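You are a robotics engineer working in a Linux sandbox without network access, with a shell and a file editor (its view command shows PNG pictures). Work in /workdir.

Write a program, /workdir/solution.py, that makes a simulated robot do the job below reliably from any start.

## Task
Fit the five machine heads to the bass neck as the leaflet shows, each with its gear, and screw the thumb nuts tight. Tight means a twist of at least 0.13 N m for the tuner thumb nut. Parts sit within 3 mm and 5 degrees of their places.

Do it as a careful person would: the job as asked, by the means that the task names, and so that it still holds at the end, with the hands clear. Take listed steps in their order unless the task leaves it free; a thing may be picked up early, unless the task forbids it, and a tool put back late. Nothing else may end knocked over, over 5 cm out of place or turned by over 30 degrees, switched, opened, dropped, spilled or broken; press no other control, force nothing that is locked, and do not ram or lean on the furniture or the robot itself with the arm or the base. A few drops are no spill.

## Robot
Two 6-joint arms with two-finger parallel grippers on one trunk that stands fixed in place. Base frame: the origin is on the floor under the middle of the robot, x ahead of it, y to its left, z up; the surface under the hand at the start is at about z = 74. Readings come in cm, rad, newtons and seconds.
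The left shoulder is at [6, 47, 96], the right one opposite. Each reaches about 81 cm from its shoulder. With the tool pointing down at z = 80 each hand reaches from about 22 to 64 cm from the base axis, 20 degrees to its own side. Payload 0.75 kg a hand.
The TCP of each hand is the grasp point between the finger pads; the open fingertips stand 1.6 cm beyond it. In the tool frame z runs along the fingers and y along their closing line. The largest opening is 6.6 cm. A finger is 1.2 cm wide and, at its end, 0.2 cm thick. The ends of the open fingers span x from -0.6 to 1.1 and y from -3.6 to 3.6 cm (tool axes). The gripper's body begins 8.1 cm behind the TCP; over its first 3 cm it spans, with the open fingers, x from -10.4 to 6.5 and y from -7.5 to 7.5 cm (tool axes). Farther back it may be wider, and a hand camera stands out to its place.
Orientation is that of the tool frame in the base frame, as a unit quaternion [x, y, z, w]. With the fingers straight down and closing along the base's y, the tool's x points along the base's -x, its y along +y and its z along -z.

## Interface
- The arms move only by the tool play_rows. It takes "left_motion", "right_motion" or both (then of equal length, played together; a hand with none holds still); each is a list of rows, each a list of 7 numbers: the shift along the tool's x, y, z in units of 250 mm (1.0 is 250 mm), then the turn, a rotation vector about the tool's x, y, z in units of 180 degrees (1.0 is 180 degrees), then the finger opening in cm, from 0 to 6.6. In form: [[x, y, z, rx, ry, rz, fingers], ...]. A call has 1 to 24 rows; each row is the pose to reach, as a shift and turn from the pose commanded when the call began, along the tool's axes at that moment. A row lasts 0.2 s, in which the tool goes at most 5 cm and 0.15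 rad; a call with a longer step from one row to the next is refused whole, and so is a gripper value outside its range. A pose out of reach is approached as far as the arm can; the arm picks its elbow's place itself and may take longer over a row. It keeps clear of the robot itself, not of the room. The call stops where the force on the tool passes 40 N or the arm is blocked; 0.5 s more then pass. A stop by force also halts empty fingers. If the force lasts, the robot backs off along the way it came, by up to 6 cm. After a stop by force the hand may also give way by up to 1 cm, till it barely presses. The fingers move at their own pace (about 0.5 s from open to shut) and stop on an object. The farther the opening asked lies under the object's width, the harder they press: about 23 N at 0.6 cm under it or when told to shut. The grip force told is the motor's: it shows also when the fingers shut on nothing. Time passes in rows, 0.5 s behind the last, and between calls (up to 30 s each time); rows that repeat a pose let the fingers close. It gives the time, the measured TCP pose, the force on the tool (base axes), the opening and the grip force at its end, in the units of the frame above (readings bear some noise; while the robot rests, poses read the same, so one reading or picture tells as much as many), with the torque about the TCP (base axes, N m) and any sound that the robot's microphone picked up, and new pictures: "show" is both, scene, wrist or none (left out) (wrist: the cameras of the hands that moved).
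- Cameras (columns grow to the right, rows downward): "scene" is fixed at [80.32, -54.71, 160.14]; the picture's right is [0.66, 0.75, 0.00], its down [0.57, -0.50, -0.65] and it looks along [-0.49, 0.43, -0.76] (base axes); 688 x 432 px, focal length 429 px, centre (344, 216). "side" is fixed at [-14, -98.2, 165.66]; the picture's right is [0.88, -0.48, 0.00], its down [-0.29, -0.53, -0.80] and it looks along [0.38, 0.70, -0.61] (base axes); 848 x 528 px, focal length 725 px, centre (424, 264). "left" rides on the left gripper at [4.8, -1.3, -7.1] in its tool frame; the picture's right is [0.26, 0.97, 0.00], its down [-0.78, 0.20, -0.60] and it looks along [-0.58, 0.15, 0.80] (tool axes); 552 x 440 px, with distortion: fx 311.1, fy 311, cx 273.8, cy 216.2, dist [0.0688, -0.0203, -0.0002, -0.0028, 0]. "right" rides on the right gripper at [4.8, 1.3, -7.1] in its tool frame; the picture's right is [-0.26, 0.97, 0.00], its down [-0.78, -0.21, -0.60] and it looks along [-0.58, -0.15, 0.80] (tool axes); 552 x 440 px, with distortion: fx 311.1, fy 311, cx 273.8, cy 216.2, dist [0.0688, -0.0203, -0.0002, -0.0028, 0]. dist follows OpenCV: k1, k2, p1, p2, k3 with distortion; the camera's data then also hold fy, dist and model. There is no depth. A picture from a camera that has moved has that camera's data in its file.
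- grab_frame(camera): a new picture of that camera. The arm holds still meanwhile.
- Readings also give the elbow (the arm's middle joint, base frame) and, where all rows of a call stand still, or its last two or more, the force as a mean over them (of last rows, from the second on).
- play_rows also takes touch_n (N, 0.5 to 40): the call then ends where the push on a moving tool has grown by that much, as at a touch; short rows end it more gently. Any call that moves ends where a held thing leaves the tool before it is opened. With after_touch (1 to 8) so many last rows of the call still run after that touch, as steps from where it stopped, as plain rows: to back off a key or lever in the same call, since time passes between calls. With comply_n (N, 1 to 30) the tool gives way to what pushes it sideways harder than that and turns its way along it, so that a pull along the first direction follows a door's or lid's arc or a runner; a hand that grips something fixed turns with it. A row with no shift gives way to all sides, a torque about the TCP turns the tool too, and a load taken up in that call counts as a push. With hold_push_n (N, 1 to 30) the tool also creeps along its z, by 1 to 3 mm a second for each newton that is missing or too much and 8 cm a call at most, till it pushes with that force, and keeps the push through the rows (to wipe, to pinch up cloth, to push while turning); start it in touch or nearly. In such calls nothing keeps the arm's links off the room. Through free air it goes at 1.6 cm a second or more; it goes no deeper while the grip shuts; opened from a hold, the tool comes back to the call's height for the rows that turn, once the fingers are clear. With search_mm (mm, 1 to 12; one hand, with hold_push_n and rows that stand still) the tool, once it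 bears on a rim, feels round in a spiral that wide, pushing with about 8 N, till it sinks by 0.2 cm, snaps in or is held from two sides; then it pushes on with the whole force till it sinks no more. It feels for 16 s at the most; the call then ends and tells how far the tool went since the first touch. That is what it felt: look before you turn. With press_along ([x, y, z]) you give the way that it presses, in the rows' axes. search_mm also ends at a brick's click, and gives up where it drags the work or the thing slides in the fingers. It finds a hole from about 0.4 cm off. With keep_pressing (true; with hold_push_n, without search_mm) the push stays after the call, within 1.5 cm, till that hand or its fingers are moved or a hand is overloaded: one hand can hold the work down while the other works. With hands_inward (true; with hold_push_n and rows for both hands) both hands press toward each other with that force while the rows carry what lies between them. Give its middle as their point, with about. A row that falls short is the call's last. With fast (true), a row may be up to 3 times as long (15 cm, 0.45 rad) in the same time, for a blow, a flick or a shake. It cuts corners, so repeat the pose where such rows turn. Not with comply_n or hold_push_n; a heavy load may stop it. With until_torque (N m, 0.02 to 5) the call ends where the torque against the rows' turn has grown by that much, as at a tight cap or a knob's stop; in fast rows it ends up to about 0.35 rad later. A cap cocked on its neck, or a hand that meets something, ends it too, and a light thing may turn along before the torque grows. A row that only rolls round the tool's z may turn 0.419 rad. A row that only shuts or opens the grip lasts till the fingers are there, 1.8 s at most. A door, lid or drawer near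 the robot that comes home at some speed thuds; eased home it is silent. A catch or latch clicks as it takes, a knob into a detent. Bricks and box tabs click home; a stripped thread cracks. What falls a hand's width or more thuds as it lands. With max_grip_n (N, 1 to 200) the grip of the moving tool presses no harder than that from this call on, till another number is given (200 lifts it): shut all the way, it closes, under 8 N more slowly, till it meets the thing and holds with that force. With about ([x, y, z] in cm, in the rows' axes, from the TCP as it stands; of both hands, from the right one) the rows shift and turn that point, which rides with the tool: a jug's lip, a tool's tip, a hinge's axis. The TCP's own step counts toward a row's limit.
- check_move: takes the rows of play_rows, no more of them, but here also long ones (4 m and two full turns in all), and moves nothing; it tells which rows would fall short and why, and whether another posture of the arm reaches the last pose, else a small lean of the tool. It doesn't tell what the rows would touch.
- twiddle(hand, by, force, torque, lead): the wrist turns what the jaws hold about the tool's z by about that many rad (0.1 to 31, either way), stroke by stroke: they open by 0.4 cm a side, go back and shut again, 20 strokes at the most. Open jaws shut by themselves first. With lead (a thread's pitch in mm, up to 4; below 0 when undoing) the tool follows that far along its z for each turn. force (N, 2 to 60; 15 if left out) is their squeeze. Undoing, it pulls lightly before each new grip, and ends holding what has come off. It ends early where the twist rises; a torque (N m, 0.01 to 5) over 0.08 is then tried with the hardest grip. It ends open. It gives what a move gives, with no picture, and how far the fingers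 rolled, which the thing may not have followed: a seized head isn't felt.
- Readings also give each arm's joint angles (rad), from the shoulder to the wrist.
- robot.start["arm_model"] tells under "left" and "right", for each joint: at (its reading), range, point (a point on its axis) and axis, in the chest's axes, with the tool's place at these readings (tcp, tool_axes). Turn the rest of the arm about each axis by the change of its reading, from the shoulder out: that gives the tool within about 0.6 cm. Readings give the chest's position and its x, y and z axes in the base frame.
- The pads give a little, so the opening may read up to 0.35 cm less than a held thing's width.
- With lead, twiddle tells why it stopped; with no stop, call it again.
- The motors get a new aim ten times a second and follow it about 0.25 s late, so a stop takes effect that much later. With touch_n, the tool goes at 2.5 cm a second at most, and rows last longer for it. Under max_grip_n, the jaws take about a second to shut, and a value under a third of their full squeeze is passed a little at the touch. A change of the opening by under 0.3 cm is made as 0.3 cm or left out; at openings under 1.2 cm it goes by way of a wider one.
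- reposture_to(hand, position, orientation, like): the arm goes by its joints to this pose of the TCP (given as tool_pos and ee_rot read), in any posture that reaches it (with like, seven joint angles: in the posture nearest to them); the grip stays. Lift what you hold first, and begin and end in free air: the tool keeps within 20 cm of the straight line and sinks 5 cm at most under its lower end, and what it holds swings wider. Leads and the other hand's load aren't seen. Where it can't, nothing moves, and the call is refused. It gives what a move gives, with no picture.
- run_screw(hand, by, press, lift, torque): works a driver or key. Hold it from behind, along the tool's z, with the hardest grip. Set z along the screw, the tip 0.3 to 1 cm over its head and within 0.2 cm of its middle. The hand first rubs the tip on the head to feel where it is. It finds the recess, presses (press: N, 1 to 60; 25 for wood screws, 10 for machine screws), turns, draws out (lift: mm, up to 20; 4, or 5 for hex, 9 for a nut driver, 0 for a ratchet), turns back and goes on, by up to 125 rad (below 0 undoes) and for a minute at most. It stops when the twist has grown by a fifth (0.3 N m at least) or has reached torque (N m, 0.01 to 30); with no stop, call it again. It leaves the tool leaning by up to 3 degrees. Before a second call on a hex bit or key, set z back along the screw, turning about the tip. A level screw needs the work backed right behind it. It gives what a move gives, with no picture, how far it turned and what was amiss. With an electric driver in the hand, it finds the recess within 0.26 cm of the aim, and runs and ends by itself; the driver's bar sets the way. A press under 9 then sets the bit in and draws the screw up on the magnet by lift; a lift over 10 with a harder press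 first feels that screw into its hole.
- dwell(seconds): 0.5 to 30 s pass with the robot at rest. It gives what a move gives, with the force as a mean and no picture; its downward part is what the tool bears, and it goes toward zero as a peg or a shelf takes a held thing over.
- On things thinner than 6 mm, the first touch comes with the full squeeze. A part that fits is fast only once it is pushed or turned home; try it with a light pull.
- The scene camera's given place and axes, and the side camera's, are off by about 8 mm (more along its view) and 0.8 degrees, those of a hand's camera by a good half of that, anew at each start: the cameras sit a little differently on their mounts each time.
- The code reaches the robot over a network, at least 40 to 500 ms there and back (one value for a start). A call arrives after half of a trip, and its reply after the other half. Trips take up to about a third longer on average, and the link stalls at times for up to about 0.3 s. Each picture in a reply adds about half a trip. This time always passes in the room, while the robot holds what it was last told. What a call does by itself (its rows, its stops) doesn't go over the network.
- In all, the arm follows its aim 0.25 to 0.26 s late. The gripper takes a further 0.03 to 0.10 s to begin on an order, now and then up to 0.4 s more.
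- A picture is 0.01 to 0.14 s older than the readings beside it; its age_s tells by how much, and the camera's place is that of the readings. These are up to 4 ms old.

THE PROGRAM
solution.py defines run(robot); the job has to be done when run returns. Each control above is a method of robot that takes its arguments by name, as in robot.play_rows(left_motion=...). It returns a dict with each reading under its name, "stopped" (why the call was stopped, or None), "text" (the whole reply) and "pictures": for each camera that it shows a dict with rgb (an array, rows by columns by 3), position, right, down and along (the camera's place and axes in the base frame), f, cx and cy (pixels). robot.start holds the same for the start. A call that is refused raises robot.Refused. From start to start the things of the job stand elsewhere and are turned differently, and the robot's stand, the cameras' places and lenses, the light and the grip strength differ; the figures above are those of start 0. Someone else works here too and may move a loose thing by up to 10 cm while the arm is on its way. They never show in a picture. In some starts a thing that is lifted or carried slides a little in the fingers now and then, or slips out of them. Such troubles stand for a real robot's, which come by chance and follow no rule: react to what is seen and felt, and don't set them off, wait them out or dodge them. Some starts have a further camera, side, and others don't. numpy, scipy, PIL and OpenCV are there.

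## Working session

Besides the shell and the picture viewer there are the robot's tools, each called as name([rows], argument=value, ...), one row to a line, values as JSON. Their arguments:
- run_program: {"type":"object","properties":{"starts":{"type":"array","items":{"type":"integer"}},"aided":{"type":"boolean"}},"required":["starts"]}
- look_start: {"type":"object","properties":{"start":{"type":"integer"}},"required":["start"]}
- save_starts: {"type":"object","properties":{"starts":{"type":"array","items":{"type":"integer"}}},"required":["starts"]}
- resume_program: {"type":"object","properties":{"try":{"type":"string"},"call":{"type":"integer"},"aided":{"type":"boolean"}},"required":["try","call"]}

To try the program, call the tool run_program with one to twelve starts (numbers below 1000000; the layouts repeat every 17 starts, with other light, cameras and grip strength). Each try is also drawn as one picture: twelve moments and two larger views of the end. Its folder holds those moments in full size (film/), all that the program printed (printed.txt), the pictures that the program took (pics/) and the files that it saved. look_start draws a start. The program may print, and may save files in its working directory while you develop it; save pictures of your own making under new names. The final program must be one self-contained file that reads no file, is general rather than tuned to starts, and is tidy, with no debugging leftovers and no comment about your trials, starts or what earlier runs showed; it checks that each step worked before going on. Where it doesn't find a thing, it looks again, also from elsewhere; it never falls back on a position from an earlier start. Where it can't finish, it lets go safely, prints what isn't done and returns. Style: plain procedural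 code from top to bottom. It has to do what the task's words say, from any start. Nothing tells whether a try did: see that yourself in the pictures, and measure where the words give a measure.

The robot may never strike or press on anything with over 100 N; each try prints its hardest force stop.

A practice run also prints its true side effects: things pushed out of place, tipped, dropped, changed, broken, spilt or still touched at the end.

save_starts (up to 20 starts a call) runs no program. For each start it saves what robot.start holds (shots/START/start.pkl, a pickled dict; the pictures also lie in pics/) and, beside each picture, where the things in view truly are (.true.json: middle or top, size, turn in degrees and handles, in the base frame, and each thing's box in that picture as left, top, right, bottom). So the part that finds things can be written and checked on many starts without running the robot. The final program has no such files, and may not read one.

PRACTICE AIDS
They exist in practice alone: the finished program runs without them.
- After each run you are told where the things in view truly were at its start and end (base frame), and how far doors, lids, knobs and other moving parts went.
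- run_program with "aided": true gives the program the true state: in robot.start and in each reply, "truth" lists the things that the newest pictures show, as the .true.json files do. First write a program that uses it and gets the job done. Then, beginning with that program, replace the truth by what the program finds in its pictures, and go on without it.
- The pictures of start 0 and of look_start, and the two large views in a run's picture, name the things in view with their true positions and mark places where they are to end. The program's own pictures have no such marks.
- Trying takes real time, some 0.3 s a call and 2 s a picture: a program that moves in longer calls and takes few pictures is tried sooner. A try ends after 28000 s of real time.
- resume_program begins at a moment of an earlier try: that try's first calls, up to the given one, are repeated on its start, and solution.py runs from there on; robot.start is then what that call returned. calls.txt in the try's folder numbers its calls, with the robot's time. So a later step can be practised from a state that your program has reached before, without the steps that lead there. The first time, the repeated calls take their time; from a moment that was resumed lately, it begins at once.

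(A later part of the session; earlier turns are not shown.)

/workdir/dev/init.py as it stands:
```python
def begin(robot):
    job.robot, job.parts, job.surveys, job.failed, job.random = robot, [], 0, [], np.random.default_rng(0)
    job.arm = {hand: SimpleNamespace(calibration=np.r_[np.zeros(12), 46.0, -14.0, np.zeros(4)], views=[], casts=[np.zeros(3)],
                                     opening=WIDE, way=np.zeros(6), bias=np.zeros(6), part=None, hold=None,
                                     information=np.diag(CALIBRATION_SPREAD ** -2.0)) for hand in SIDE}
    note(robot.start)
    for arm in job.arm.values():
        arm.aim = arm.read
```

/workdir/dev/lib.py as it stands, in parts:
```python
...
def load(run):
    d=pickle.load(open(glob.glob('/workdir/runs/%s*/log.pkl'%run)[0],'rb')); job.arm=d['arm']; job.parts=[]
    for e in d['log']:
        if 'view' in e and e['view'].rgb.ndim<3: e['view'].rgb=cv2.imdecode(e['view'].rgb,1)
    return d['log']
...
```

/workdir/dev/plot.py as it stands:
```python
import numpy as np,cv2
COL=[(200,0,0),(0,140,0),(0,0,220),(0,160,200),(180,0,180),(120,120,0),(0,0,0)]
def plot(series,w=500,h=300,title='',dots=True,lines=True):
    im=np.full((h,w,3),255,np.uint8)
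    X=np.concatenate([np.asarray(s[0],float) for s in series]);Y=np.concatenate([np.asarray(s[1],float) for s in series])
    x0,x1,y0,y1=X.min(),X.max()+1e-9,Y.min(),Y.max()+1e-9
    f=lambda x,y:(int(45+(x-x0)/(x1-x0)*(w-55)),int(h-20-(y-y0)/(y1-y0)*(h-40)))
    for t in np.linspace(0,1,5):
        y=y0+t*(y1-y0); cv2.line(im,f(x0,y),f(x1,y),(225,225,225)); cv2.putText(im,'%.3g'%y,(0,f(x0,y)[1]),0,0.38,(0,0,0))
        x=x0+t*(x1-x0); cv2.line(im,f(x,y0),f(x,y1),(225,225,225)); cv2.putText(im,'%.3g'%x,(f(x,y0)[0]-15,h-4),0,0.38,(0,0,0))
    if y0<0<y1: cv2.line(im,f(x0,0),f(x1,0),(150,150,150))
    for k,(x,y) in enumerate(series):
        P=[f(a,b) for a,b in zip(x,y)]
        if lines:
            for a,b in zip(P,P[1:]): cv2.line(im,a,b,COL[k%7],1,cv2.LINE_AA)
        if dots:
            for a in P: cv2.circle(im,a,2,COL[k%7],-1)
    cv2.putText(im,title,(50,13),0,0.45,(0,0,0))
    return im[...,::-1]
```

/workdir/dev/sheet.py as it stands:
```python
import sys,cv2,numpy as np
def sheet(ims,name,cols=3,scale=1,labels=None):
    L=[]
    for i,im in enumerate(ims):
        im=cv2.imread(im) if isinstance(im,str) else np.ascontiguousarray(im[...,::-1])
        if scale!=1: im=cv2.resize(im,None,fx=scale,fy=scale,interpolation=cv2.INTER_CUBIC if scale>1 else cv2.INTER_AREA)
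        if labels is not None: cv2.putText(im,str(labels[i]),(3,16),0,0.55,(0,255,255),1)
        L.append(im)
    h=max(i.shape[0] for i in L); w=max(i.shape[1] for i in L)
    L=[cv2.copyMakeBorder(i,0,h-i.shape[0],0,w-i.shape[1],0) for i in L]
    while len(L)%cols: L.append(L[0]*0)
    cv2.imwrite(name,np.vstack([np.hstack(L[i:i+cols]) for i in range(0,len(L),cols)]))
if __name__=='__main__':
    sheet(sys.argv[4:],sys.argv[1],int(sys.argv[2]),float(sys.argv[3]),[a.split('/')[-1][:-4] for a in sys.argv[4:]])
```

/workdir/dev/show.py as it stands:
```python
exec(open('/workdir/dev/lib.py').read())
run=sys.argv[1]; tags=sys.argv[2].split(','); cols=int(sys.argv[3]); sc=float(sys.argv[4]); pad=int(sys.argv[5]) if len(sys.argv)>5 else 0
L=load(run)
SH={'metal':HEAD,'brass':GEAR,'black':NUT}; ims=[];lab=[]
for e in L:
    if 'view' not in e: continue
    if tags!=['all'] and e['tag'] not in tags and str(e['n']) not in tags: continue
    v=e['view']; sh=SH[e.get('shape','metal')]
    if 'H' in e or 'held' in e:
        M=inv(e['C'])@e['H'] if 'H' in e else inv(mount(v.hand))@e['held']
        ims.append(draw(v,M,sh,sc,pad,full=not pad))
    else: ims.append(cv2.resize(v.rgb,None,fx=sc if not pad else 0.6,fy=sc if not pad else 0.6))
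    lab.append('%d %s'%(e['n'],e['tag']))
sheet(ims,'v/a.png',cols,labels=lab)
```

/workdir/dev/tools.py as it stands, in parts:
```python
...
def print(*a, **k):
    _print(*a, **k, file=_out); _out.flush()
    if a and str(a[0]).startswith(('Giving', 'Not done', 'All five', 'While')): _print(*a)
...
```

```bash
cd /workdir; for s in 1 3 7; do echo "=== $s"; grep -nE "^(PLAN|SEAT|TIGHTEN|IN|CLEAR|Trying|And then|  !|checkpoint|Giving|While)" runs/042_start$s/out.txt | cut -c1-260; done
```

```text
=== 1
15:checkpoint over call 72 clock 158.6
16:CLEAR? [14.2  4.9 75.8] inf inf
17:CLEAR? [-5.4  0.9 75.7] 0.23861309831266897 0.23861309831266897
18:PLAN 78 t202 machine head 0 right post 0.0 [-11.6  25.   77.6] tilt 57.0 [-9.8 14.5 77.5] 1.82 q 0.62
27:PLAN 105 t264 machine head 0 right stud 28.0 [-9.3 13.8 77.6] tilt 57.0 [ 6.1 17.4 79.2] 0.88 q 0.68
45:IN machine head after 0 [0.04 0.06 2.74]
49:SEAT machine head 0 [0.04 0.02 0.08] [-0.7  0.1 -2.1] q 0.72
50:PLAN 145 t349 machine head 1 left stud 35.0 [ 0.6 39.4 78.4] tilt 30.0 [ 6.1 11.6 79.2] 1.05 q 0.56
64:IN machine head after 0 [0.08 0.02 2.68]
68:SEAT machine head 1 [ 0.1  -0.05  0.07] [ 0.2 -0.2 -0.3] q 0.72
69:PLAN 178 t415 machine head 2 left stud -20.0 [-12.2  39.3  77.6] tilt 58.0 [ 1.9  9.6 79.2] 0.78 q 0.60
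76:Trying again: the machine head sits too crooked in the fingers
78:  ! 195 play_rows left joints allow a turn about the tool's z of: [2.967, -2.967] | stops so far: 1, the hardest at 40 N | stopped in row 7 (left hand): the force on the tool passed its limit at 40 N (the readings are from after the stop); the commanded pos
79:And then: the left hand was stopped: stopped in row 7 (left hand): the force on the tool passed its limit at 40 N (the readings are from after the stop); the commanded pose is now the measured one
80:  ! 197 play_rows left joints allow a turn about the tool's z of: [2.967, -2.967] | stops so far: 2, the hardest at 40 N | stopped in row 5 (left hand): the force on the tool passed its limit at 40 N (the readings are from after the stop); the commanded pos
81:And then: the left hand was stopped: stopped in row 5 (left hand): the force on the tool passed its limit at 40 N (the readings are from after the stop); the commanded pose is now the measured one
82:  ! 199 play_rows left joints allow a turn about the tool's z of: [2.967, -2.967] | stops so far: 3, the hardest at 42 N | stopped in row 5 (left hand): the force on the tool passed its limit at 42 N (the readings are from after the stop); the commanded pos
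83:And then: the left hand was stopped: stopped in row 5 (left hand): the force on the tool passed its limit at 42 N (the readings are from after the stop); the commanded pose is now the measured one
84:Giving up: the hands can't be freed
85:  ! 201 play_rows left hand out of reach, approached as far as the arm can: row 4 (row 4: joint 5 at its end (1 is at the shoulder); short by 0.7 cm and 0.0 rad) | left joints allow a turn about the tool's z of: [0.0, 0.0] | stops so far: 4, the hardest at 
86:While clearing the hands: the left hand was stopped: stopped in row 5 (left hand): the force on the tool passed its limit at 40 N (the readings are from after the stop); the commanded pose is now the measured one
87:While clearing the hands: no free way for the left hand
=== 3
16:checkpoint over call 73 clock 129.1
17:CLEAR? [-5.9  4.6 75.9] 0.0739821054804528 0.0739821054804528
18:PLAN 81 t179 machine head 0 right stud -20.0 [-10.6  10.1  77.6] tilt 57.0 [ 6.1 17.4 79.2] 0.84 q 0.76
73:Trying again: the machine head sits too crooked in the fingers
75:PLAN 157 t310 machine head 0 left stud 20.0 [12.  34.6 78.8] tilt 0.0 [-11.7  20.4  77.5] 2.19 q 0.74
84:PLAN 183 t369 machine head 0 right stud 20.0 [-11.7  20.4  77.6] tilt 57.0 [ 6.1 17.4 79.2] 0.79 q 0.80
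97:IN machine head after 0 [ 0.01 -0.08  2.66]
101:SEAT machine head 0 [0.04 0.03 0.04] [0.5 0.2 0.2] q 0.75
102:PLAN 218 t448 machine head 1 left stud 10.0 [11.9 41.8 78.9] tilt 0.0 [-8.7 26.4 77.5] 2.12 q 0.70
111:PLAN 241 t495 machine head 1 right stud 10.0 [-8.8 26.3 77.5] tilt 58.0 [ 6.1 11.6 79.2] 0.76 q 0.84
126:IN machine head after 0 [0.02 0.06 2.47]
130:SEAT machine head 1 [0.06 0.06 0.04] [ 0.4  0.2 -0. ] q 0.76
131:PLAN 276 t561 machine head 2 right stud -10.0 [-10.1   8.9  77.6] tilt 58.0 [ 1.9  9.6 79.2] 0.75 q 0.68
190:Trying again: the machine head doesn't go in
191:  ! 345 play_rows right joints allow a turn about the tool's z of: [3.84, -2.094] | stops so far: 1, the hardest at 40 N | stopped in row 9 (right hand): the force on the tool passed its limit at 40 N (the readings are from after the stop); the commanded p
192:And then: the right hand was stopped: stopped in row 9 (right hand): the force on the tool passed its limit at 40 N (the readings are from after the stop); the commanded pose is now the measured one
193:  ! 348 play_rows right joints allow a turn about the tool's z of: [3.84, -2.094] | stops so far: 2, the hardest at 40 N | stopped in row 9 (right hand): the force on the tool passed its limit at 40 N (the readings are from after the stop); the commanded p
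194:And then: the right hand was stopped: stopped in row 9 (right hand): the force on the tool passed its limit at 40 N (the readings are from after the stop); the commanded pose is now the measured one
195:  ! 351 play_rows right joints allow a turn about the tool's z of: [3.84, -2.094] | stops so far: 3, the hardest at 40 N | stopped in row 9 (right hand): the force on the tool passed its limit at 40 N (the readings are from after the stop); the commanded p
196:And then: the right hand was stopped: stopped in row 9 (right hand): the force on the tool passed its limit at 40 N (the readings are from after the stop); the commanded pose is now the measured one
197:Giving up: the hands can't be freed
198:  ! 354 play_rows right joints allow a turn about the tool's z of: [3.84, -2.094] | stops so far: 4, the hardest at 40 N | stopped in row 8 (right hand): the force on the tool passed its limit at 40 N (the readings are from after the stop); the commanded p
199:While clearing the hands: the right hand was stopped: stopped in row 8 (right hand): the force on the tool passed its limit at 40 N (the readings are from after the stop); the commanded pose is now the measured one
=== 7
15:checkpoint over call 79 clock 184.2
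16:CLEAR? [-1.9  6.6 75.8] 0.7789112358056987 2.3319872346939334
25:CLEAR? [-3.7  3.1 75.8] 0.20594289390719736 0.20594289390719736
26:PLAN 112 t295 machine head 0 left stud and worm 28.0 [ 9.5 29.9 78.5] tilt 9.0 [ 6.1 17.4 79.2] 0.34 q 0.67
33:  ! 125 play_rows left joints allow a turn about the tool's z of: [0.698, -5.411] | stops so far: 1, the hardest at 40 N | stopped in row 3 (left hand): the force on the tool passed its limit at 40 N (the readings are from after the stop); the commanded pos
34:Trying again: the left hand was stopped: stopped in row 3 (left hand): the force on the tool passed its limit at 40 N (the readings are from after the stop); the commanded pose is now the measured one
35:And then: no free way for the left hand
36:And then: no free way for the left hand
37:And then: no free way for the left hand
38:Giving up: the hands can't be freed
39:While clearing the hands: no free way for the left hand
```

```bash
cd /workdir; sed -n 1,17p runs/042_start1/out.txt; sed -n 69,87p runs/042_start1/out.txt | cut -c1-420; echo; sed -n 16,40p runs/042_start7/out.txt | cut -c1-420; ls runs/042_start1 runs/042_start1/film; tail -15 runs/042_start1/calls.txt | cut -c1-250
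```

```text
machine head [-2.  51.6 78.7] 0.74
machine head [-10.3  26.1  77. ] 0.68
machine head [-12.9  37.8  77. ] 0.66
machine head [-0.1 40.9 77.6] 0.6
gear [ -6.4 -25.9  76.4] 0.91
gear [-6.3 -9.1 76.4] 0.89
gear [ -6.3 -20.3  76.4] 0.87
gear [ -6.3 -14.7  76.4] 0.87
gear [-6.3 -3.5 76.5] 0.87
thumb nut [10.8 -0.5 75.7] 0.86
thumb nut [14.2  4.9 75.8] 0.85
thumb nut [-5.4  0.9 75.7] 0.83
thumb nut [-15.3  -6.9  75.8] 0.81
thumb nut [-11.7 -33.3  75.8] 0.78
checkpoint over call 72 clock 158.6
CLEAR? [14.2  4.9 75.8] inf inf
CLEAR? [-5.4  0.9 75.7] 0.23861309831266897 0.23861309831266897
PLAN 178 t415 machine head 2 left stud -20.0 [-12.2  39.3  77.6] tilt 58.0 [ 1.9  9.6 79.2] 0.78 q 0.60
   last look q 0.52 [ 0.06 -0.06  0.02] 0.7
   last look q 0.51 [-0.    0.01 -0.  ] 0.1
185 t430 l at part at [-10.67  37.94  79.06] F [ 6.9 -6.8 -5.4] M [0.14 0.03 0.04] w 1.85 g 0 miss [ 0.16 -0.15  0.16] [ 0.  -0.3 -0. ] 
186 t431 l shut at [-10.62  37.92  79.14] F [ 7.  -5.8  0.3] M [0.16 0.04 0.02] w 0.34 g 33 miss [ 0.21 -0.17  0.24] [-0.1 -0.4  0. ] 
   hold n 216 share 0.98 like 0.50 w 0.34 [ 0.05 -0.01 -0.09] [-0.1  0.2  0. ]
   hold n 158 share 0.81 like 0.76 w 0.34 [0.03 0.27 0.02] [18.  -0.5 -1. ]
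Trying again: the machine head sits too crooked in the fingers
193 t448 l lower 0.00 got [-0.07 -0.11  0.1 ] at [-10.57  37.64  78.95] F [-7.7  8.   6.5] M [-0.11  0.07 -0.06] w 0.36 g 34 
  ! 195 play_rows left joints allow a turn about the tool's z of: [2.967, -2.967] | stops so far: 1, the hardest at 40 N | stopped in row 7 (left hand): the force on the tool passed its limit at 40 N (the readings are from after the stop); the commanded pose is now the measured one
And then: the left hand was stopped: stopped in row 7 (left hand): the force on the tool passed its limit at 40 N (the readings are from after the stop); the commanded pose is now the measured one
  ! 197 play_rows left joints allow a turn about the tool's z of: [2.967, -2.967] | stops so far: 2, the hardest at 40 N | stopped in row 5 (left hand): the force on the tool passed its limit at 40 N (the readings are from after the stop); the commanded pose is now the measured one
And then: the left hand was stopped: stopped in row 5 (left hand): the force on the tool passed its limit at 40 N (the readings are from after the stop); the commanded pose is now the measured one
  ! 199 play_rows left joints allow a turn about the tool's z of: [2.967, -2.967] | stops so far: 3, the hardest at 42 N | stopped in row 5 (left hand): the force on the tool passed its limit at 42 N (the readings are from after the stop); the commanded pose is now the measured one
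And then: the left hand was stopped: stopped in row 5 (left hand): the force on the tool passed its limit at 42 N (the readings are from after the stop); the commanded pose is now the measured one
Giving up: the hands can't be freed
  ! 201 play_rows left hand out of reach, approached as far as the arm can: row 4 (row 4: joint 5 at its end (1 is at the shoulder); short by 0.7 cm and 0.0 rad) | left joints allow a turn about the tool's z of: [0.0, 0.0] | stops so far: 4, the hardest at 42 N | stopped in row 5 (left hand): the force on the tool pa
While clearing the hands: the left hand was stopped: stopped in row 5 (left hand): the force on the tool passed its limit at 40 N (the readings are from after the stop); the commanded pose is now the measured one
While clearing the hands: no free way for the left hand

CLEAR? [-1.9  6.6 75.8] 0.7789112358056987 2.3319872346939334
   last look q 0.74 [ 0.02 -0.   -0.  ] 0.1
   last look q 0.79 [-0.02  0.01 -0.  ] 0.0
94 t249 r at part at [-2.4   6.69 77.33] F [-2.8 -1.7  2.9] M [-0.05  0.13  0.07] w 2.90 g 0 miss [0.11 0.17 0.22] [ 0.5 -0.5  0. ] 
95 t251 r shut at [-2.34  6.63 77.33] F [-8.4 -6.3  4.6] M [ 0.02 -0.1   0.01] w 1.66 g 30 miss [0.18 0.11 0.22] [ 0.6 -0.3 -0.1] 
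   hold n 17 share 0.98 like 0.89 w 1.66 [ 0.01 -0.01  0.05] [-0.  -2.1 -0. ]
   hold n 17 share 0.63 like 0.84 w 1.66 [ 0.02 -0.03  0.16] [-0.1  0.4 -0. ]
102 t268 r lower 0.80 got [-0.2  -0.09  0.81] at [-13.23  -8.09  78.14] F [-7.7 -5.4  2.2] M [-0.09  0.01 -0.04] w 1.66 g 30 
103 t270 r lower 0.00 got [ 0.08 -0.02  0.23] at [-12.98  -8.03  77.57] F [-4.3 -3.5  3. ] M [0.   0.11 0.04] w 1.66 g 29 
CLEAR? [-3.7  3.1 75.8] 0.20594289390719736 0.20594289390719736
PLAN 112 t295 machine head 0 left stud and worm 28.0 [ 9.5 29.9 78.5] tilt 9.0 [ 6.1 17.4 79.2] 0.34 q 0.67
   last look q 0.49 [ 0.02 -0.03  0.18] 0.4
   last look q 0.50 [ 0.   -0.    0.02] 1.5
119 t308 l at part at [ 8.58 30.49 80.56] F [-12.5   7.9   1.5] M [0.11 0.02 0.12] w 3.80 g 0 miss [-0.04  0.06 -0.11] [0.1 0.2 0.2] 
120 t310 l shut at [ 8.61 30.48 80.56] F [-16.4  10.5   1.5] M [-0.08 -0.07  0.05] w 2.57 g 30 miss [-0.01  0.05 -0.11] [0.1 0.2 0.2] 
   hold n 215 share 0.95 like 0.54 w 2.57 [ 0.01 -0.03 -0.12] [-1.6 -0.8 -0.7]
   hold n 219 share 0.98 like 0.60 w 2.57 [ 0.02 -0.03 -0.19] [-2.8 -2.1 -0.7]
  ! 125 play_rows left joints allow a turn about the tool's z of: [0.698, -5.411] | stops so far: 1, the hardest at 40 N | stopped in row 3 (left hand): the force on the tool passed its limit at 40 N (the readings are from after the stop); the commanded pose is now the measured one
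Trying again: the left hand was stopped: stopped in row 3 (left hand): the force on the tool passed its limit at 40 N (the readings are from after the stop); the commanded pose is now the measured one
And then: no free way for the left hand
And then: no free way for the left hand
And then: no free way for the left hand
Giving up: the hands can't be freed
While clearing the hands: no free way for the left hand
Not done at hole 1: no machine head, gear, thumb nut
runs/042_start1:
calls.txt
cp_over.pkl
film
film.png
log.pkl
out.txt
pics
printed.txt
solution.py

runs/042_start1/film:
00_0s.png
01_20s.png
02_50s.png
03_72s.png
04_98s.png
05_120s.png
06_155s.png
07_214s.png
08_274s.png
09_329s.png
10_408s.png
11_460s.png
187 433.6 s play_rows
188 434.5 s play_rows
189 438.2 s play_rows
190 439.0 s play_rows
191 440.8 s play_rows
192 445.8 s play_rows
193 448.5 s play_rows
194 449.7 s play_rows
195 451.9 s play_rows
196 453.2 s play_rows
197 454.8 s play_rows
198 456.1 s play_rows
199 457.5 s play_rows
200 458.8 s play_rows
201 460.3 s play_rows
```

```bash
cd /workdir; sed -n 18,76p runs/042_start3/out.txt | cut -c1-200; echo ...;  sed -n 131,192p runs/042_start3/out.txt | cut -c1-200
```

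```text
PLAN 81 t179 machine head 0 right stud -20.0 [-10.6  10.1  77.6] tilt 57.0 [ 6.1 17.4 79.2] 0.84 q 0.76
   last look q 0.78 [-0.02  0.1   0.  ] 0.8
   last look q 0.77 [-0.   -0.03  0.04] 0.4
91 t209 r at part at [-11.92   8.85  78.87] F [-3.7 -4.4  4.6] M [-0.11  0.12 -0.07] w 1.93 g 0 miss [-0.01 -0.05  0.  ] [0.  0.1 0.1] 
92 t210 r shut at [-11.89   8.88  78.89] F [-2.  -2.2  3.9] M [-0.09  0.09  0.01] w 0.62 g 32 miss [ 0.02 -0.03  0.02] [-0.2 -0.3  0.2] 
   hold n 114 share 0.77 like 0.72 w 0.62 [-0.07 -0.12  0.2 ] [0.8 2.3 1. ]
   hold n 94 share 0.72 like 0.59 w 0.64 [0.4  0.16 0.13] [ 36.2 -36.4   9.5]
98 t227 r lower 3.80 got [-0.16  0.02  3.4 ] at [ 5.87 17.52 84.58] F [16.  13.9 -2.2] M [-0.02  0.12  0.06] w 0.64 g 33 
   hold n 93 share 0.72 like 0.60 w 0.64 [0.42 0.19 0.15] [ 37.5 -36.4  10.2]
   holes [[-0.04, -0.02, 0.0], [-0.03, -0.0, 0.0]]
100 t229 r lower 3.50 got [-0.11  0.03  3.39] at [ 5.86 17.51 84.57] F [14.6 12.5 -1.3] M [-0.08  0.18  0.02] w 0.64 g 33 
101 t230 r lower 3.40 got [-0.07  0.05  3.39] at [ 5.89 17.52 84.57] F [14.2 13.1 -2.4] M [-0.09  0.18  0.04] w 0.64 g 33 
102 t231 r lower 2.90 got [0.16 0.07 3.32] at [ 6.11 17.53 84.51] F [-9.6 -8.2  4.1] M [ 0.04 -0.12  0.04] w 0.64 g 33 
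103 t232 r lower 3.02 got [0.16 0.07 3.32] at [ 6.12 17.53 84.51] F [-0.6  0.2  5. ] M [-0.12  0.09 -0.07] w 0.64 g 33 
104 t233 r lower 3.70 got [-0.11 -0.15  3.36] at [ 6.03 17.4  84.54] F [-12.1 -10.4   0.7] M [ 0.08 -0.08 -0.08] w 0.64 g 33 
   hold n 90 share 0.75 like 0.60 w 0.64 [0.51 0.3  0.08] [ 37.3 -36.7  10.1]
106 t235 r lower 3.50 got [ 0.05 -0.11  3.37] at [ 5.99 17.38 84.55] F [14.8 13.3 -1.9] M [-0.01  0.12  0.06] w 0.64 g 33 
107 t236 r lower 3.40 got [ 0.01 -0.07  3.38] at [ 5.95 17.41 84.56] F [14.3 13.1 -1.6] M [-0.21  0.01  0.03] w 0.64 g 33 
108 t238 r lower 2.90 got [0.08 0.03 3.36] at [ 6.01 17.49 84.55] F [-1.7 -2.8  4.3] M [-0.09  0.14  0.05] w 0.64 g 33 
109 t239 r lower 3.06 got [0.08 0.05 3.36] at [ 6.   17.52 84.55] F [-1.7 -2.   4.7] M [0.08 0.04 0.08] w 0.64 g 33 
110 t240 r lower 3.70 got [-0.16 -0.25  3.4 ] at [ 5.86 17.3  84.58] F [-12.5 -10.5   0.4] M [ 0.05 -0.11  0.06] w 0.64 g 33 
   hold n 87 share 0.71 like 0.62 w 0.64 [0.54 0.32 0.09] [ 38.  -37.1  11.7]
112 t242 r lower 3.50 got [ 0.01 -0.12  3.4 ] at [ 5.91 17.3  84.58] F [14.1 14.1 -2.4] M [-0.09  0.02 -0.06] w 0.64 g 33 
113 t243 r lower 3.40 got [-0.03 -0.13  3.39] at [ 5.87 17.3  84.57] F [-6.2 -5.4  2.8] M [ 0.11  0.02 -0.05] w 0.64 g 33 
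114 t244 r lower 3.30 got [0.02 0.04 3.38] at [ 5.92 17.46 84.56] F [-3.2 -2.3  2.9] M [-0.14  0.09 -0.1 ] w 0.64 g 33 
115 t245 r lower 2.90 got [0.27 0.16 3.29] at [ 6.16 17.55 84.48] F [6.6 5.1 5.6] M [-0.1   0.07 -0.09] w 0.64 g 33 
116 t246 r lower 2.99 got [0.2  0.1  3.34] at [ 6.1  17.5  84.53] F [-7.4 -8.5  3.5] M [ 0.16 -0.12  0.06] w 0.64 g 33 
117 t248 r lower 3.70 got [-0.08 -0.06  3.37] at [ 6.04 17.47 84.55] F [-12.7 -12.3   1.2] M [ 0.   -0.12 -0.04] w 0.64 g 32 
   hold n 87 share 0.69 like 0.61 w 0.64 [0.62 0.41 0.08] [ 38.8 -37.9  13.6]
119 t250 r lower 3.50 got [0.09 0.05 3.37] at [ 6.   17.47 84.55] F [16.  13.  -2.2] M [-0.06  0.07 -0.04] w 0.64 g 33 
120 t251 r lower 3.40 got [0.08 0.04 3.37] at [ 5.99 17.46 84.55] F [13.7 13.2 -3.5] M [-0.03  0.08 -0.04] w 0.64 g 33 
121 t252 r lower 2.90 got [0.23 0.17 3.3 ] at [ 6.12 17.57 84.49] F [8.1 6.3 5.8] M [-0.04  0.08  0.08] w 0.64 g 34 
122 t253 r lower 3.00 got [0.22 0.15 3.3 ] at [ 6.11 17.55 84.49] F [1.  0.9 4.1] M [ 0.21 -0.13 -0.11] w 0.64 g 33 
123 t254 r lower 3.70 got [-0.2  -0.19  3.36] at [ 5.93 17.39 84.54] F [-10.2  -9.    0.4] M [ 0.05 -0.09  0.01] w 0.64 g 33 
   hold n 85 share 0.69 like 0.63 w 0.64 [ 0.76  0.57 -0.18] [ 40.7 -39.   10.8]
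125 t256 r lower 3.50 got [-0.05 -0.08  3.38] at [ 5.86 17.35 84.56] F [15.3 14.1 -3.2] M [0.   0.14 0.  ] w 0.64 g 33 
126 t257 r lower 3.40 got [-0.08 -0.08  3.38] at [ 5.83 17.35 84.56] F [16.1 13.1 -3.5] M [-0.08  0.15  0.04] w 0.64 g 33 
127 t258 r lower 3.30 got [-0.06  0.08  3.37] at [ 5.86 17.49 84.55] F [-10.8  -9.6   1.1] M [ 0.09 -0.08 -0.06] w 0.64 g 33 
128 t260 r lower 2.90 got [0.14 0.21 3.31] at [ 6.04 17.6  84.49] F [5.8 6.7 5.8] M [-0.06  0.13 -0.07] w 0.64 g 33 
129 t261 r lower 3.01 got [0.18 0.24 3.29] at [ 6.06 17.64 84.48] F [9.6 8.5 4.5] M [ 0.02  0.17 -0.06] w 0.64 g 33 
130 t262 r lower 3.70 got [-0.21 -0.19  3.33] at [ 5.88 17.49 84.51] F [-11.4 -11.8  -0.5] M [ 0.08 -0.1  -0.06] w 0.64 g 33 
   hold n 87 share 0.57 like 0.67 w 0.64 [0.58 0.32 0.16] [ 35.9 -37.9  13.7]
132 t264 r lower 3.50 got [-0.15 -0.01  3.29] at [ 5.76 17.43 84.47] F [14.8 14.8 -3.2] M [-0.05  0.16  0.  ] w 0.64 g 33 
133 t265 r lower 3.40 got [-0.02 -0.04  3.32] at [ 5.9  17.37 84.5 ] F [14.1 13.7 -4.2] M [-0.18  0.04  0.04] w 0.64 g 33 
134 t266 r lower 2.90 got [0.13 0.02 3.28] at [ 6.02 17.42 84.47] F [1.6 1.2 4.1] M [-0.11  0.17  0.05] w 0.64 g 33 
135 t268 r lower 2.98 got [0.12 0.03 3.28] at [ 6.01 17.43 84.47] F [-6.3 -5.3  2.9] M [ 0.03 -0.11 -0.09] w 0.64 g 33 
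136 t269 r lower 3.70 got [-0.03 -0.1   3.51] at [ 6.   17.35 84.69] F [-5.5 -4.8  0.7] M [-0.03  0.15 -0.04] w 0.64 g 33 
   hold n 86 share 0.56 like 0.68 w 0.64 [0.56 0.3  0.21] [ 35.4 -38.5  14.2]
138 t271 r lower 3.50 got [-0.03  0.01  3.31] at [ 5.82 17.47 84.49] F [15.7 14.  -3.3] M [-0.09  0.16  0.1 ] w 0.64 g 33 
139 t272 r lower 3.40 got [ 0.07 -0.16  3.43] at [ 5.92 17.29 84.61] F [14.6 14.9 -2.8] M [-0.11  0.05 -0.13] w 0.64 g 33 
140 t273 r lower 3.30 got [ 0.23 -0.05  3.23] at [ 6.06 17.39 84.42] F [1.5 1.  2.7] M [ 0.07 -0.12  0.08] w 0.64 g 33 
141 t274 r lower 2.90 got [ 0.17 -0.08  3.23] at [ 6.01 17.36 84.42] F [4.  2.5 3. ] M [-0.16  0.11 -0.03] w 0.64 g 33 
142 t275 r lower 2.93 got [ 0.01 -0.04  3.23] at [ 5.86 17.4  84.41] F [-11.4 -10.1   2.1] M [-0.07 -0.14  0.11] w 0.64 g 33 
143 t276 r lower 3.70 got [-0.21 -0.07  3.21] at [ 5.66 17.36 84.39] F [ 1.3  0.8 -6.1] M [ 0.09 -0.01 -0.04] w 0.64 g 33 
   hold n 151 share 0.62 like 0.67 w 0.64 [-0.35 -0.3   0.25] [-18.   20.4  -8.8]
Trying again: the machine head sits too crooked in the fingers
147 t285 r lower 0.00 got [ 0.05 -0.    0.25] at [-11.24   9.94  79.3 ] F [-1.5 -1.4  3.7] M [-0.09  0.03 -0.09] w 0.64 g 33 
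PLAN 157 t310 machine head 0 left stud 20.0 [12.  34.6 78.8] tilt 0.0 [-11.7  20.4  77.5] 2.19 q 0.74
   last look q 0.78 [0.01 0.04 0.09] 1.0
...
PLAN 276 t561 machine head 2 right stud -10.0 [-10.1   8.9  77.6] tilt 58.0 [ 1.9  9.6 79.2] 0.75 q 0.68
   last look q 0.86 [-0.02  0.02 -0.01] 0.4
   last look q 0.84 [ 0.   -0.    0.01] 0.2
284 t579 r at part at [-10.87  10.53  78.73] F [ 6.2 12.7 -6.1] M [-0.09  0.14 -0.1 ] w 1.85 g 0 miss [0.06 0.01 0.09] [-0.  -0.   0.1] 
285 t580 r shut at [-10.86  10.5   78.74] F [ 5.4 12.5  0.1] M [-0.12  0.17 -0.04] w 0.62 g 32 miss [ 0.07 -0.02  0.1 ] [ 0.  -0.2  0.2] 
   hold n 127 share 0.91 like 0.83 w 0.62 [0.04 0.02 0.01] [0.6 0.2 0.1]
   hold n 125 share 0.74 like 0.71 w 0.62 [ 0.04 -0.03  0.17] [ 1.   1.1 -0.1]
291 t594 r lower 3.80 got [-0.16 -0.06  3.45] at [ 1.82  9.43 84.58] F [-13.9 -11.   -0.4] M [ 0.09 -0.13 -0.05] w 0.62 g 33 
   hold n 127 share 0.75 like 0.69 w 0.62 [ 0.03 -0.1   0.26] [1.3 1.6 0.2]
   holes []
293 t596 r lower 3.50 got [-0.01  0.01  3.56] at [ 1.96  9.43 84.6 ] F [ 0.6  0.3 -4.3] M [ 0.06 -0.16 -0.07] w 0.62 g 33 
294 t597 r lower 2.90 got [0.08 0.17 3.  ] at [ 2.05  9.56 84.04] F [1.2 1.1 1.7] M [-0.1  0.   0.1] w 0.62 g 34 
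295 t599 r lower 2.70 got [0.1  0.17 3.  ] at [ 2.06  9.56 84.04] F [10.9  9.2 -1.2] M [-0.1   0.06  0.05] w 0.62 g 33 
296 t600 r lower 3.70 got [-0.08  0.12  3.61] at [ 1.99  9.7  84.65] F [-13.2 -13.1  -0.2] M [ 0.14 -0.01 -0.07] w 0.64 g 33 
   hold n 136 share 0.77 like 0.69 w 0.64 [ 0.03 -0.14  0.26] [-0.7  1.  -1.9]
298 t602 r lower 3.50 got [0.03 0.19 3.65] at [ 1.98  9.58 84.69] F [17.  14.  -2.5] M [ 0.02  0.09 -0.09] w 0.64 g 33 
299 t604 r lower 3.40 got [0.   0.04 3.51] at [ 1.96  9.44 84.55] F [-13.3 -10.8   1.2] M [ 0.19 -0.09 -0.12] w 0.64 g 33 
300 t605 r lower 3.30 got [0.01 0.04 3.51] at [ 1.97  9.44 84.55] F [-12.6  -8.8   3.7] M [ 0.06  0.03 -0.12] w 0.64 g 33 
301 t606 r lower 2.90 got [0.14 0.34 3.43] at [ 2.08  9.73 84.47] F [8.5 9.4 9.4] M [-0.09  0.2  -0.03] w 0.64 g 32 
302 t607 r lower 3.13 got [0.09 0.29 3.42] at [ 2.03  9.68 84.46] F [5.2 5.6 7.7] M [-0.03  0.17 -0.03] w 0.64 g 33 
303 t608 r lower 3.70 got [-0.05 -0.05  3.44] at [ 2.    9.64 84.48] F [-14.5 -11.6  -0.6] M [ 0.05 -0.14 -0.07] w 0.64 g 33 
   hold n 141 share 0.74 like 0.70 w 0.64 [ 0.04 -0.14  0.22] [-2.3 -0.7 -4.4]
305 t611 r lower 3.50 got [0.02 0.15 3.43] at [ 1.94  9.6  84.52] F [15.8 14.1 -1.4] M [ 0.06  0.08 -0.11] w 0.64 g 33 
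306 t612 r lower 3.40 got [-0.02  0.04  3.43] at [ 1.9   9.49 84.52] F [13.6 12.4 -2.9] M [0.03 0.04 0.03] w 0.64 g 33 
307 t613 r lower 2.90 got [-0.06  0.43  3.32] at [ 1.84  9.88 84.41] F [-3.9 -3.5  6.2] M [0.13 0.02 0.08] w 0.64 g 33 
308 t614 r lower 3.02 got [-0.07  0.41  3.32] at [ 1.83  9.87 84.41] F [-0.1  2.   5.1] M [-0.1   0.02 -0.1 ] w 0.64 g 33 
309 t615 r lower 3.70 got [-0.05 -0.18  3.36] at [ 1.81  9.7  84.46] F [-14.4 -12.4  -0.8] M [-0.01 -0.15 -0.01] w 0.64 g 33 
   hold n 144 share 0.71 like 0.75 w 0.64 [ 0.04 -0.04  0.13] [-0.4 -0.9 -6. ]
311 t618 r lower 3.50 got [ 0.11 -0.07  3.33] at [ 2.01  9.44 84.51] F [14.7 14.6 -2.4] M [-0.15  0.01 -0.15] w 0.64 g 33 
312 t619 r lower 3.40 got [ 0.07 -0.04  3.32] at [ 1.98  9.46 84.5 ] F [14.8 14.5 -3.8] M [-0.07 -0.05 -0.08] w 0.64 g 33 
313 t620 r lower 3.30 got [ 0.02 -0.06  3.32] at [ 1.93  9.44 84.5 ] F [15.4 13.4 -1.4] M [ 0.    0.09 -0.12] w 0.64 g 32 
314 t621 r lower 2.90 got [-0.07  0.21  3.24] at [ 1.81  9.71 84.41] F [7.5 7.  6.9] M [-0.08  0.14  0.06] w 0.64 g 33 
315 t622 r lower 2.94 got [-0.07  0.21  3.25] at [ 1.81  9.71 84.42] F [-5.2 -3.2  4.2] M [ 0.01 -0.16 -0.03] w 0.64 g 33 
316 t624 r lower 3.70 got [-0.16 -0.16  3.44] at [ 1.68  9.57 84.62] F [-12.9 -10.4  -0.4] M [ 0.06 -0.18 -0.07] w 0.64 g 33 
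   hold n 133 share 0.88 like 0.82 w 0.64 [0.03 0.01 0.27] [11.   2.4 -5.3]
318 t628 r lower 3.50 got [-0.18 -0.13  3.49] at [ 1.83  9.06 84.49] F [ 5.3  4.3 -4.5] M [-0.03 -0.16 -0.09] w 0.64 g 33 
319 t629 r lower 3.40 got [-0.1  -0.04  3.46] at [ 1.9   9.14 84.46] F [-4.5 -3.   2. ] M [ 0.05 -0.1  -0.11] w 0.64 g 33 
320 t630 r lower 3.30 got [-0.09 -0.04  3.45] at [ 1.91  9.14 84.45] F [-11.6  -7.8   2.7] M [0.15 0.02 0.06] w 0.64 g 33 
321 t632 r lower 2.90 got [0.01 0.27 3.39] at [ 2.01  9.45 84.39] F [-10.7  -8.7   5.6] M [ 0.08  0.05 -0.03] w 0.64 g 34 
322 t633 r lower 3.09 got [0.01 0.25 3.4 ] at [ 2.01  9.43 84.4 ] F [ 9.8  8.8 -1.4] M [-0.08  0.06 -0.08] w 0.64 g 33 
323 t634 r lower 3.70 got [-0.04 -0.14  3.43] at [ 1.99  9.3  84.43] F [-12.5  -9.1   0.8] M [-0.02 -0.09  0.01] w 0.64 g 32 
   hold n 137 share 0.90 like 0.82 w 0.64 [0.04 0.05 0.25] [13.2  1.2 -6.3]
325 t636 r lower 3.50 got [0.09 0.1  3.44] at [ 2.08  9.23 84.45] F [12.2 10.7 -3.2] M [-0.12  0.04 -0.09] w 0.64 g 32 
326 t637 r lower 3.40 got [0.03 0.02 3.42] at [ 2.02  9.15 84.43] F [13.2 11.1 -2.8] M [-0.13  0.02 -0.1 ] w 0.64 g 33 
327 t638 r lower 2.90 got [0.08 0.08 3.39] at [ 2.06  9.19 84.4 ] F [1.9 1.5 7.4] M [-0.21  0.15 -0.11] w 0.64 g 33 
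328 t640 r lower 3.09 got [0.02 0.11 3.39] at [ 2.    9.23 84.4 ] F [2.9 1.  5.9] M [-0.02  0.17 -0.03] w 0.64 g 33 
329 t641 r lower 3.70 got [-0.11 -0.06  3.41] at [ 1.9   9.17 84.42] F [-5.4 -4.4  1. ] M [ 0.04 -0.17  0.12] w 0.64 g 33 
   hold n 139 share 0.99 like 0.80 w 0.64 [0.03 0.05 0.26] [15.   3.  -6.3]
331 t644 r lower 3.50 got [ 0.03 -0.06  3.43] at [ 2.03  8.99 84.41] F [-11.6  -7.3   0.6] M [ 0.06 -0.17 -0.06] w 0.64 g 33 
332 t645 r lower 2.90 got [0.11 0.11 3.41] at [ 2.1   9.14 84.38] F [2.1 0.7 9.2] M [-0.2   0.15 -0.04] w 0.64 g 33 
333 t646 r lower 3.11 got [0.1  0.11 3.41] at [ 2.09  9.14 84.38] F [-4.8 -2.5  6. ] M [ 0.   -0.05 -0.1 ] w 0.64 g 33 
334 t647 r lower 3.70 got [-0.17 -0.12  3.45] at [ 1.94  9.03 84.42] F [-10.8  -9.2  -0.4] M [ 0.15 -0.04  0.1 ] w 0.64 g 33 
   hold n 138 share 0.95 like 0.80 w 0.64 [0.02 0.07 0.24] [15.5  3.8 -6.5]
336 t649 r lower 3.50 got [-0.02 -0.05  3.41] at [ 1.97  8.99 84.41] F [-4.6 -2.8  2.1] M [-0.09  0.05 -0.08] w 0.64 g 33 
337 t650 r lower 3.40 got [0.11 0.03 3.4 ] at [ 2.1   9.06 84.4 ] F [1.5 1.2 3.1] M [-0.12  0.05  0.04] w 0.64 g 33 
338 t651 r lower 3.30 got [0.1  0.05 3.39] at [ 2.08  9.08 84.39] F [3.  0.9 4.6] M [ 0.1  -0.07  0.08] w 0.64 g 33 
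339 t652 r lower 2.90 got [-0.07  0.47  3.29] at [ 1.9   9.5  84.29] F [9.1 6.4 7.6] M [-0.09  0.04  0.1 ] w 0.64 g 33 
340 t653 r lower 2.99 got [-0.14  0.42  3.31] at [ 1.84  9.45 84.31] F [-4.8 -2.   4.1] M [ 0.09 -0.18 -0.09] w 0.64 g 34 
341 t654 r lower 3.70 got [-0.31 -0.22  3.41] at [ 1.55  9.25 84.41] F [-11.2  -8.5  -0.4] M [ 0.12 -0.04  0.07] w 0.64 g 33 
Trying again: the machine head doesn't go in
  ! 345 play_rows right joints allow a turn about the tool's z of: [3.84, -2.094] | stops so far: 1, the hardest at 40 N | stopped in row 9 (right hand): the force on the tool passed its limit at 40 N
And then: the right hand was stopped: stopped in row 9 (right hand): the force on the tool passed its limit at 40 N (the readings are from after the stop); the commanded pose is now the measured one
```

```bash
cd /workdir; rm -f v/a.png; grep -c . runs/042_start3/out.txt; python3 - <<'E'
exec(open('/workdir/dev/lib.py').read())
L=load('042_start3')
print([(e['n'],e['tag']) for e in L if 'view' in e])
E
python3 dev/show.py 042_start3 95,97,99,105,144,288,290,292,297,317,335 4 0.7
```

```text
205
[(81, 'inspect'), (81, 'inspect'), (81, 'inspect'), (86, 'last'), (88, 'last'), (94, 'hold'), (97, 'hold'), (99, 'hold'), (105, 'hold'), (111, 'hold'), (118, 'hold'), (124, 'hold'), (131, 'hold'), (137, 'hold'), (144, 'hold'), (157, 'inspect'), (157, 'inspect'), (157, 'inspect'), (161, 'last'), (163, 'last'), (169, 'hold'), (172, 'hold'), (183, 'inspect'), (183, 'inspect'), (183, 'inspect'), (186, 'last'), (188, 'last'), (194, 'hold'), (196, 'hold'), (198, 'hold'), (210, 'seat'), (210, 'seat'), (218, 'inspect'), (218, 'inspect'), (218, 'inspect'), (220, 'last'), (222, 'last'), (228, 'hold'), (231, 'hold'), (241, 'inspect'), (241, 'inspect'), (241, 'inspect'), (244, 'last'),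 (246, 'last'), (252, 'hold'), (254, 'hold'), (256, 'hold'), (270, 'seat'), (270, 'seat'), (276, 'inspect'), (276, 'inspect'), (276, 'inspect'), (279, 'last'), (281, 'last'), (287, 'hold'), (290, 'hold'), (292, 'hold'), (297, 'hold'), (304, 'hold'), (310, 'hold'), (317, 'hold'), (324, 'hold'), (330, 'hold'), (335, 'hold')]
```

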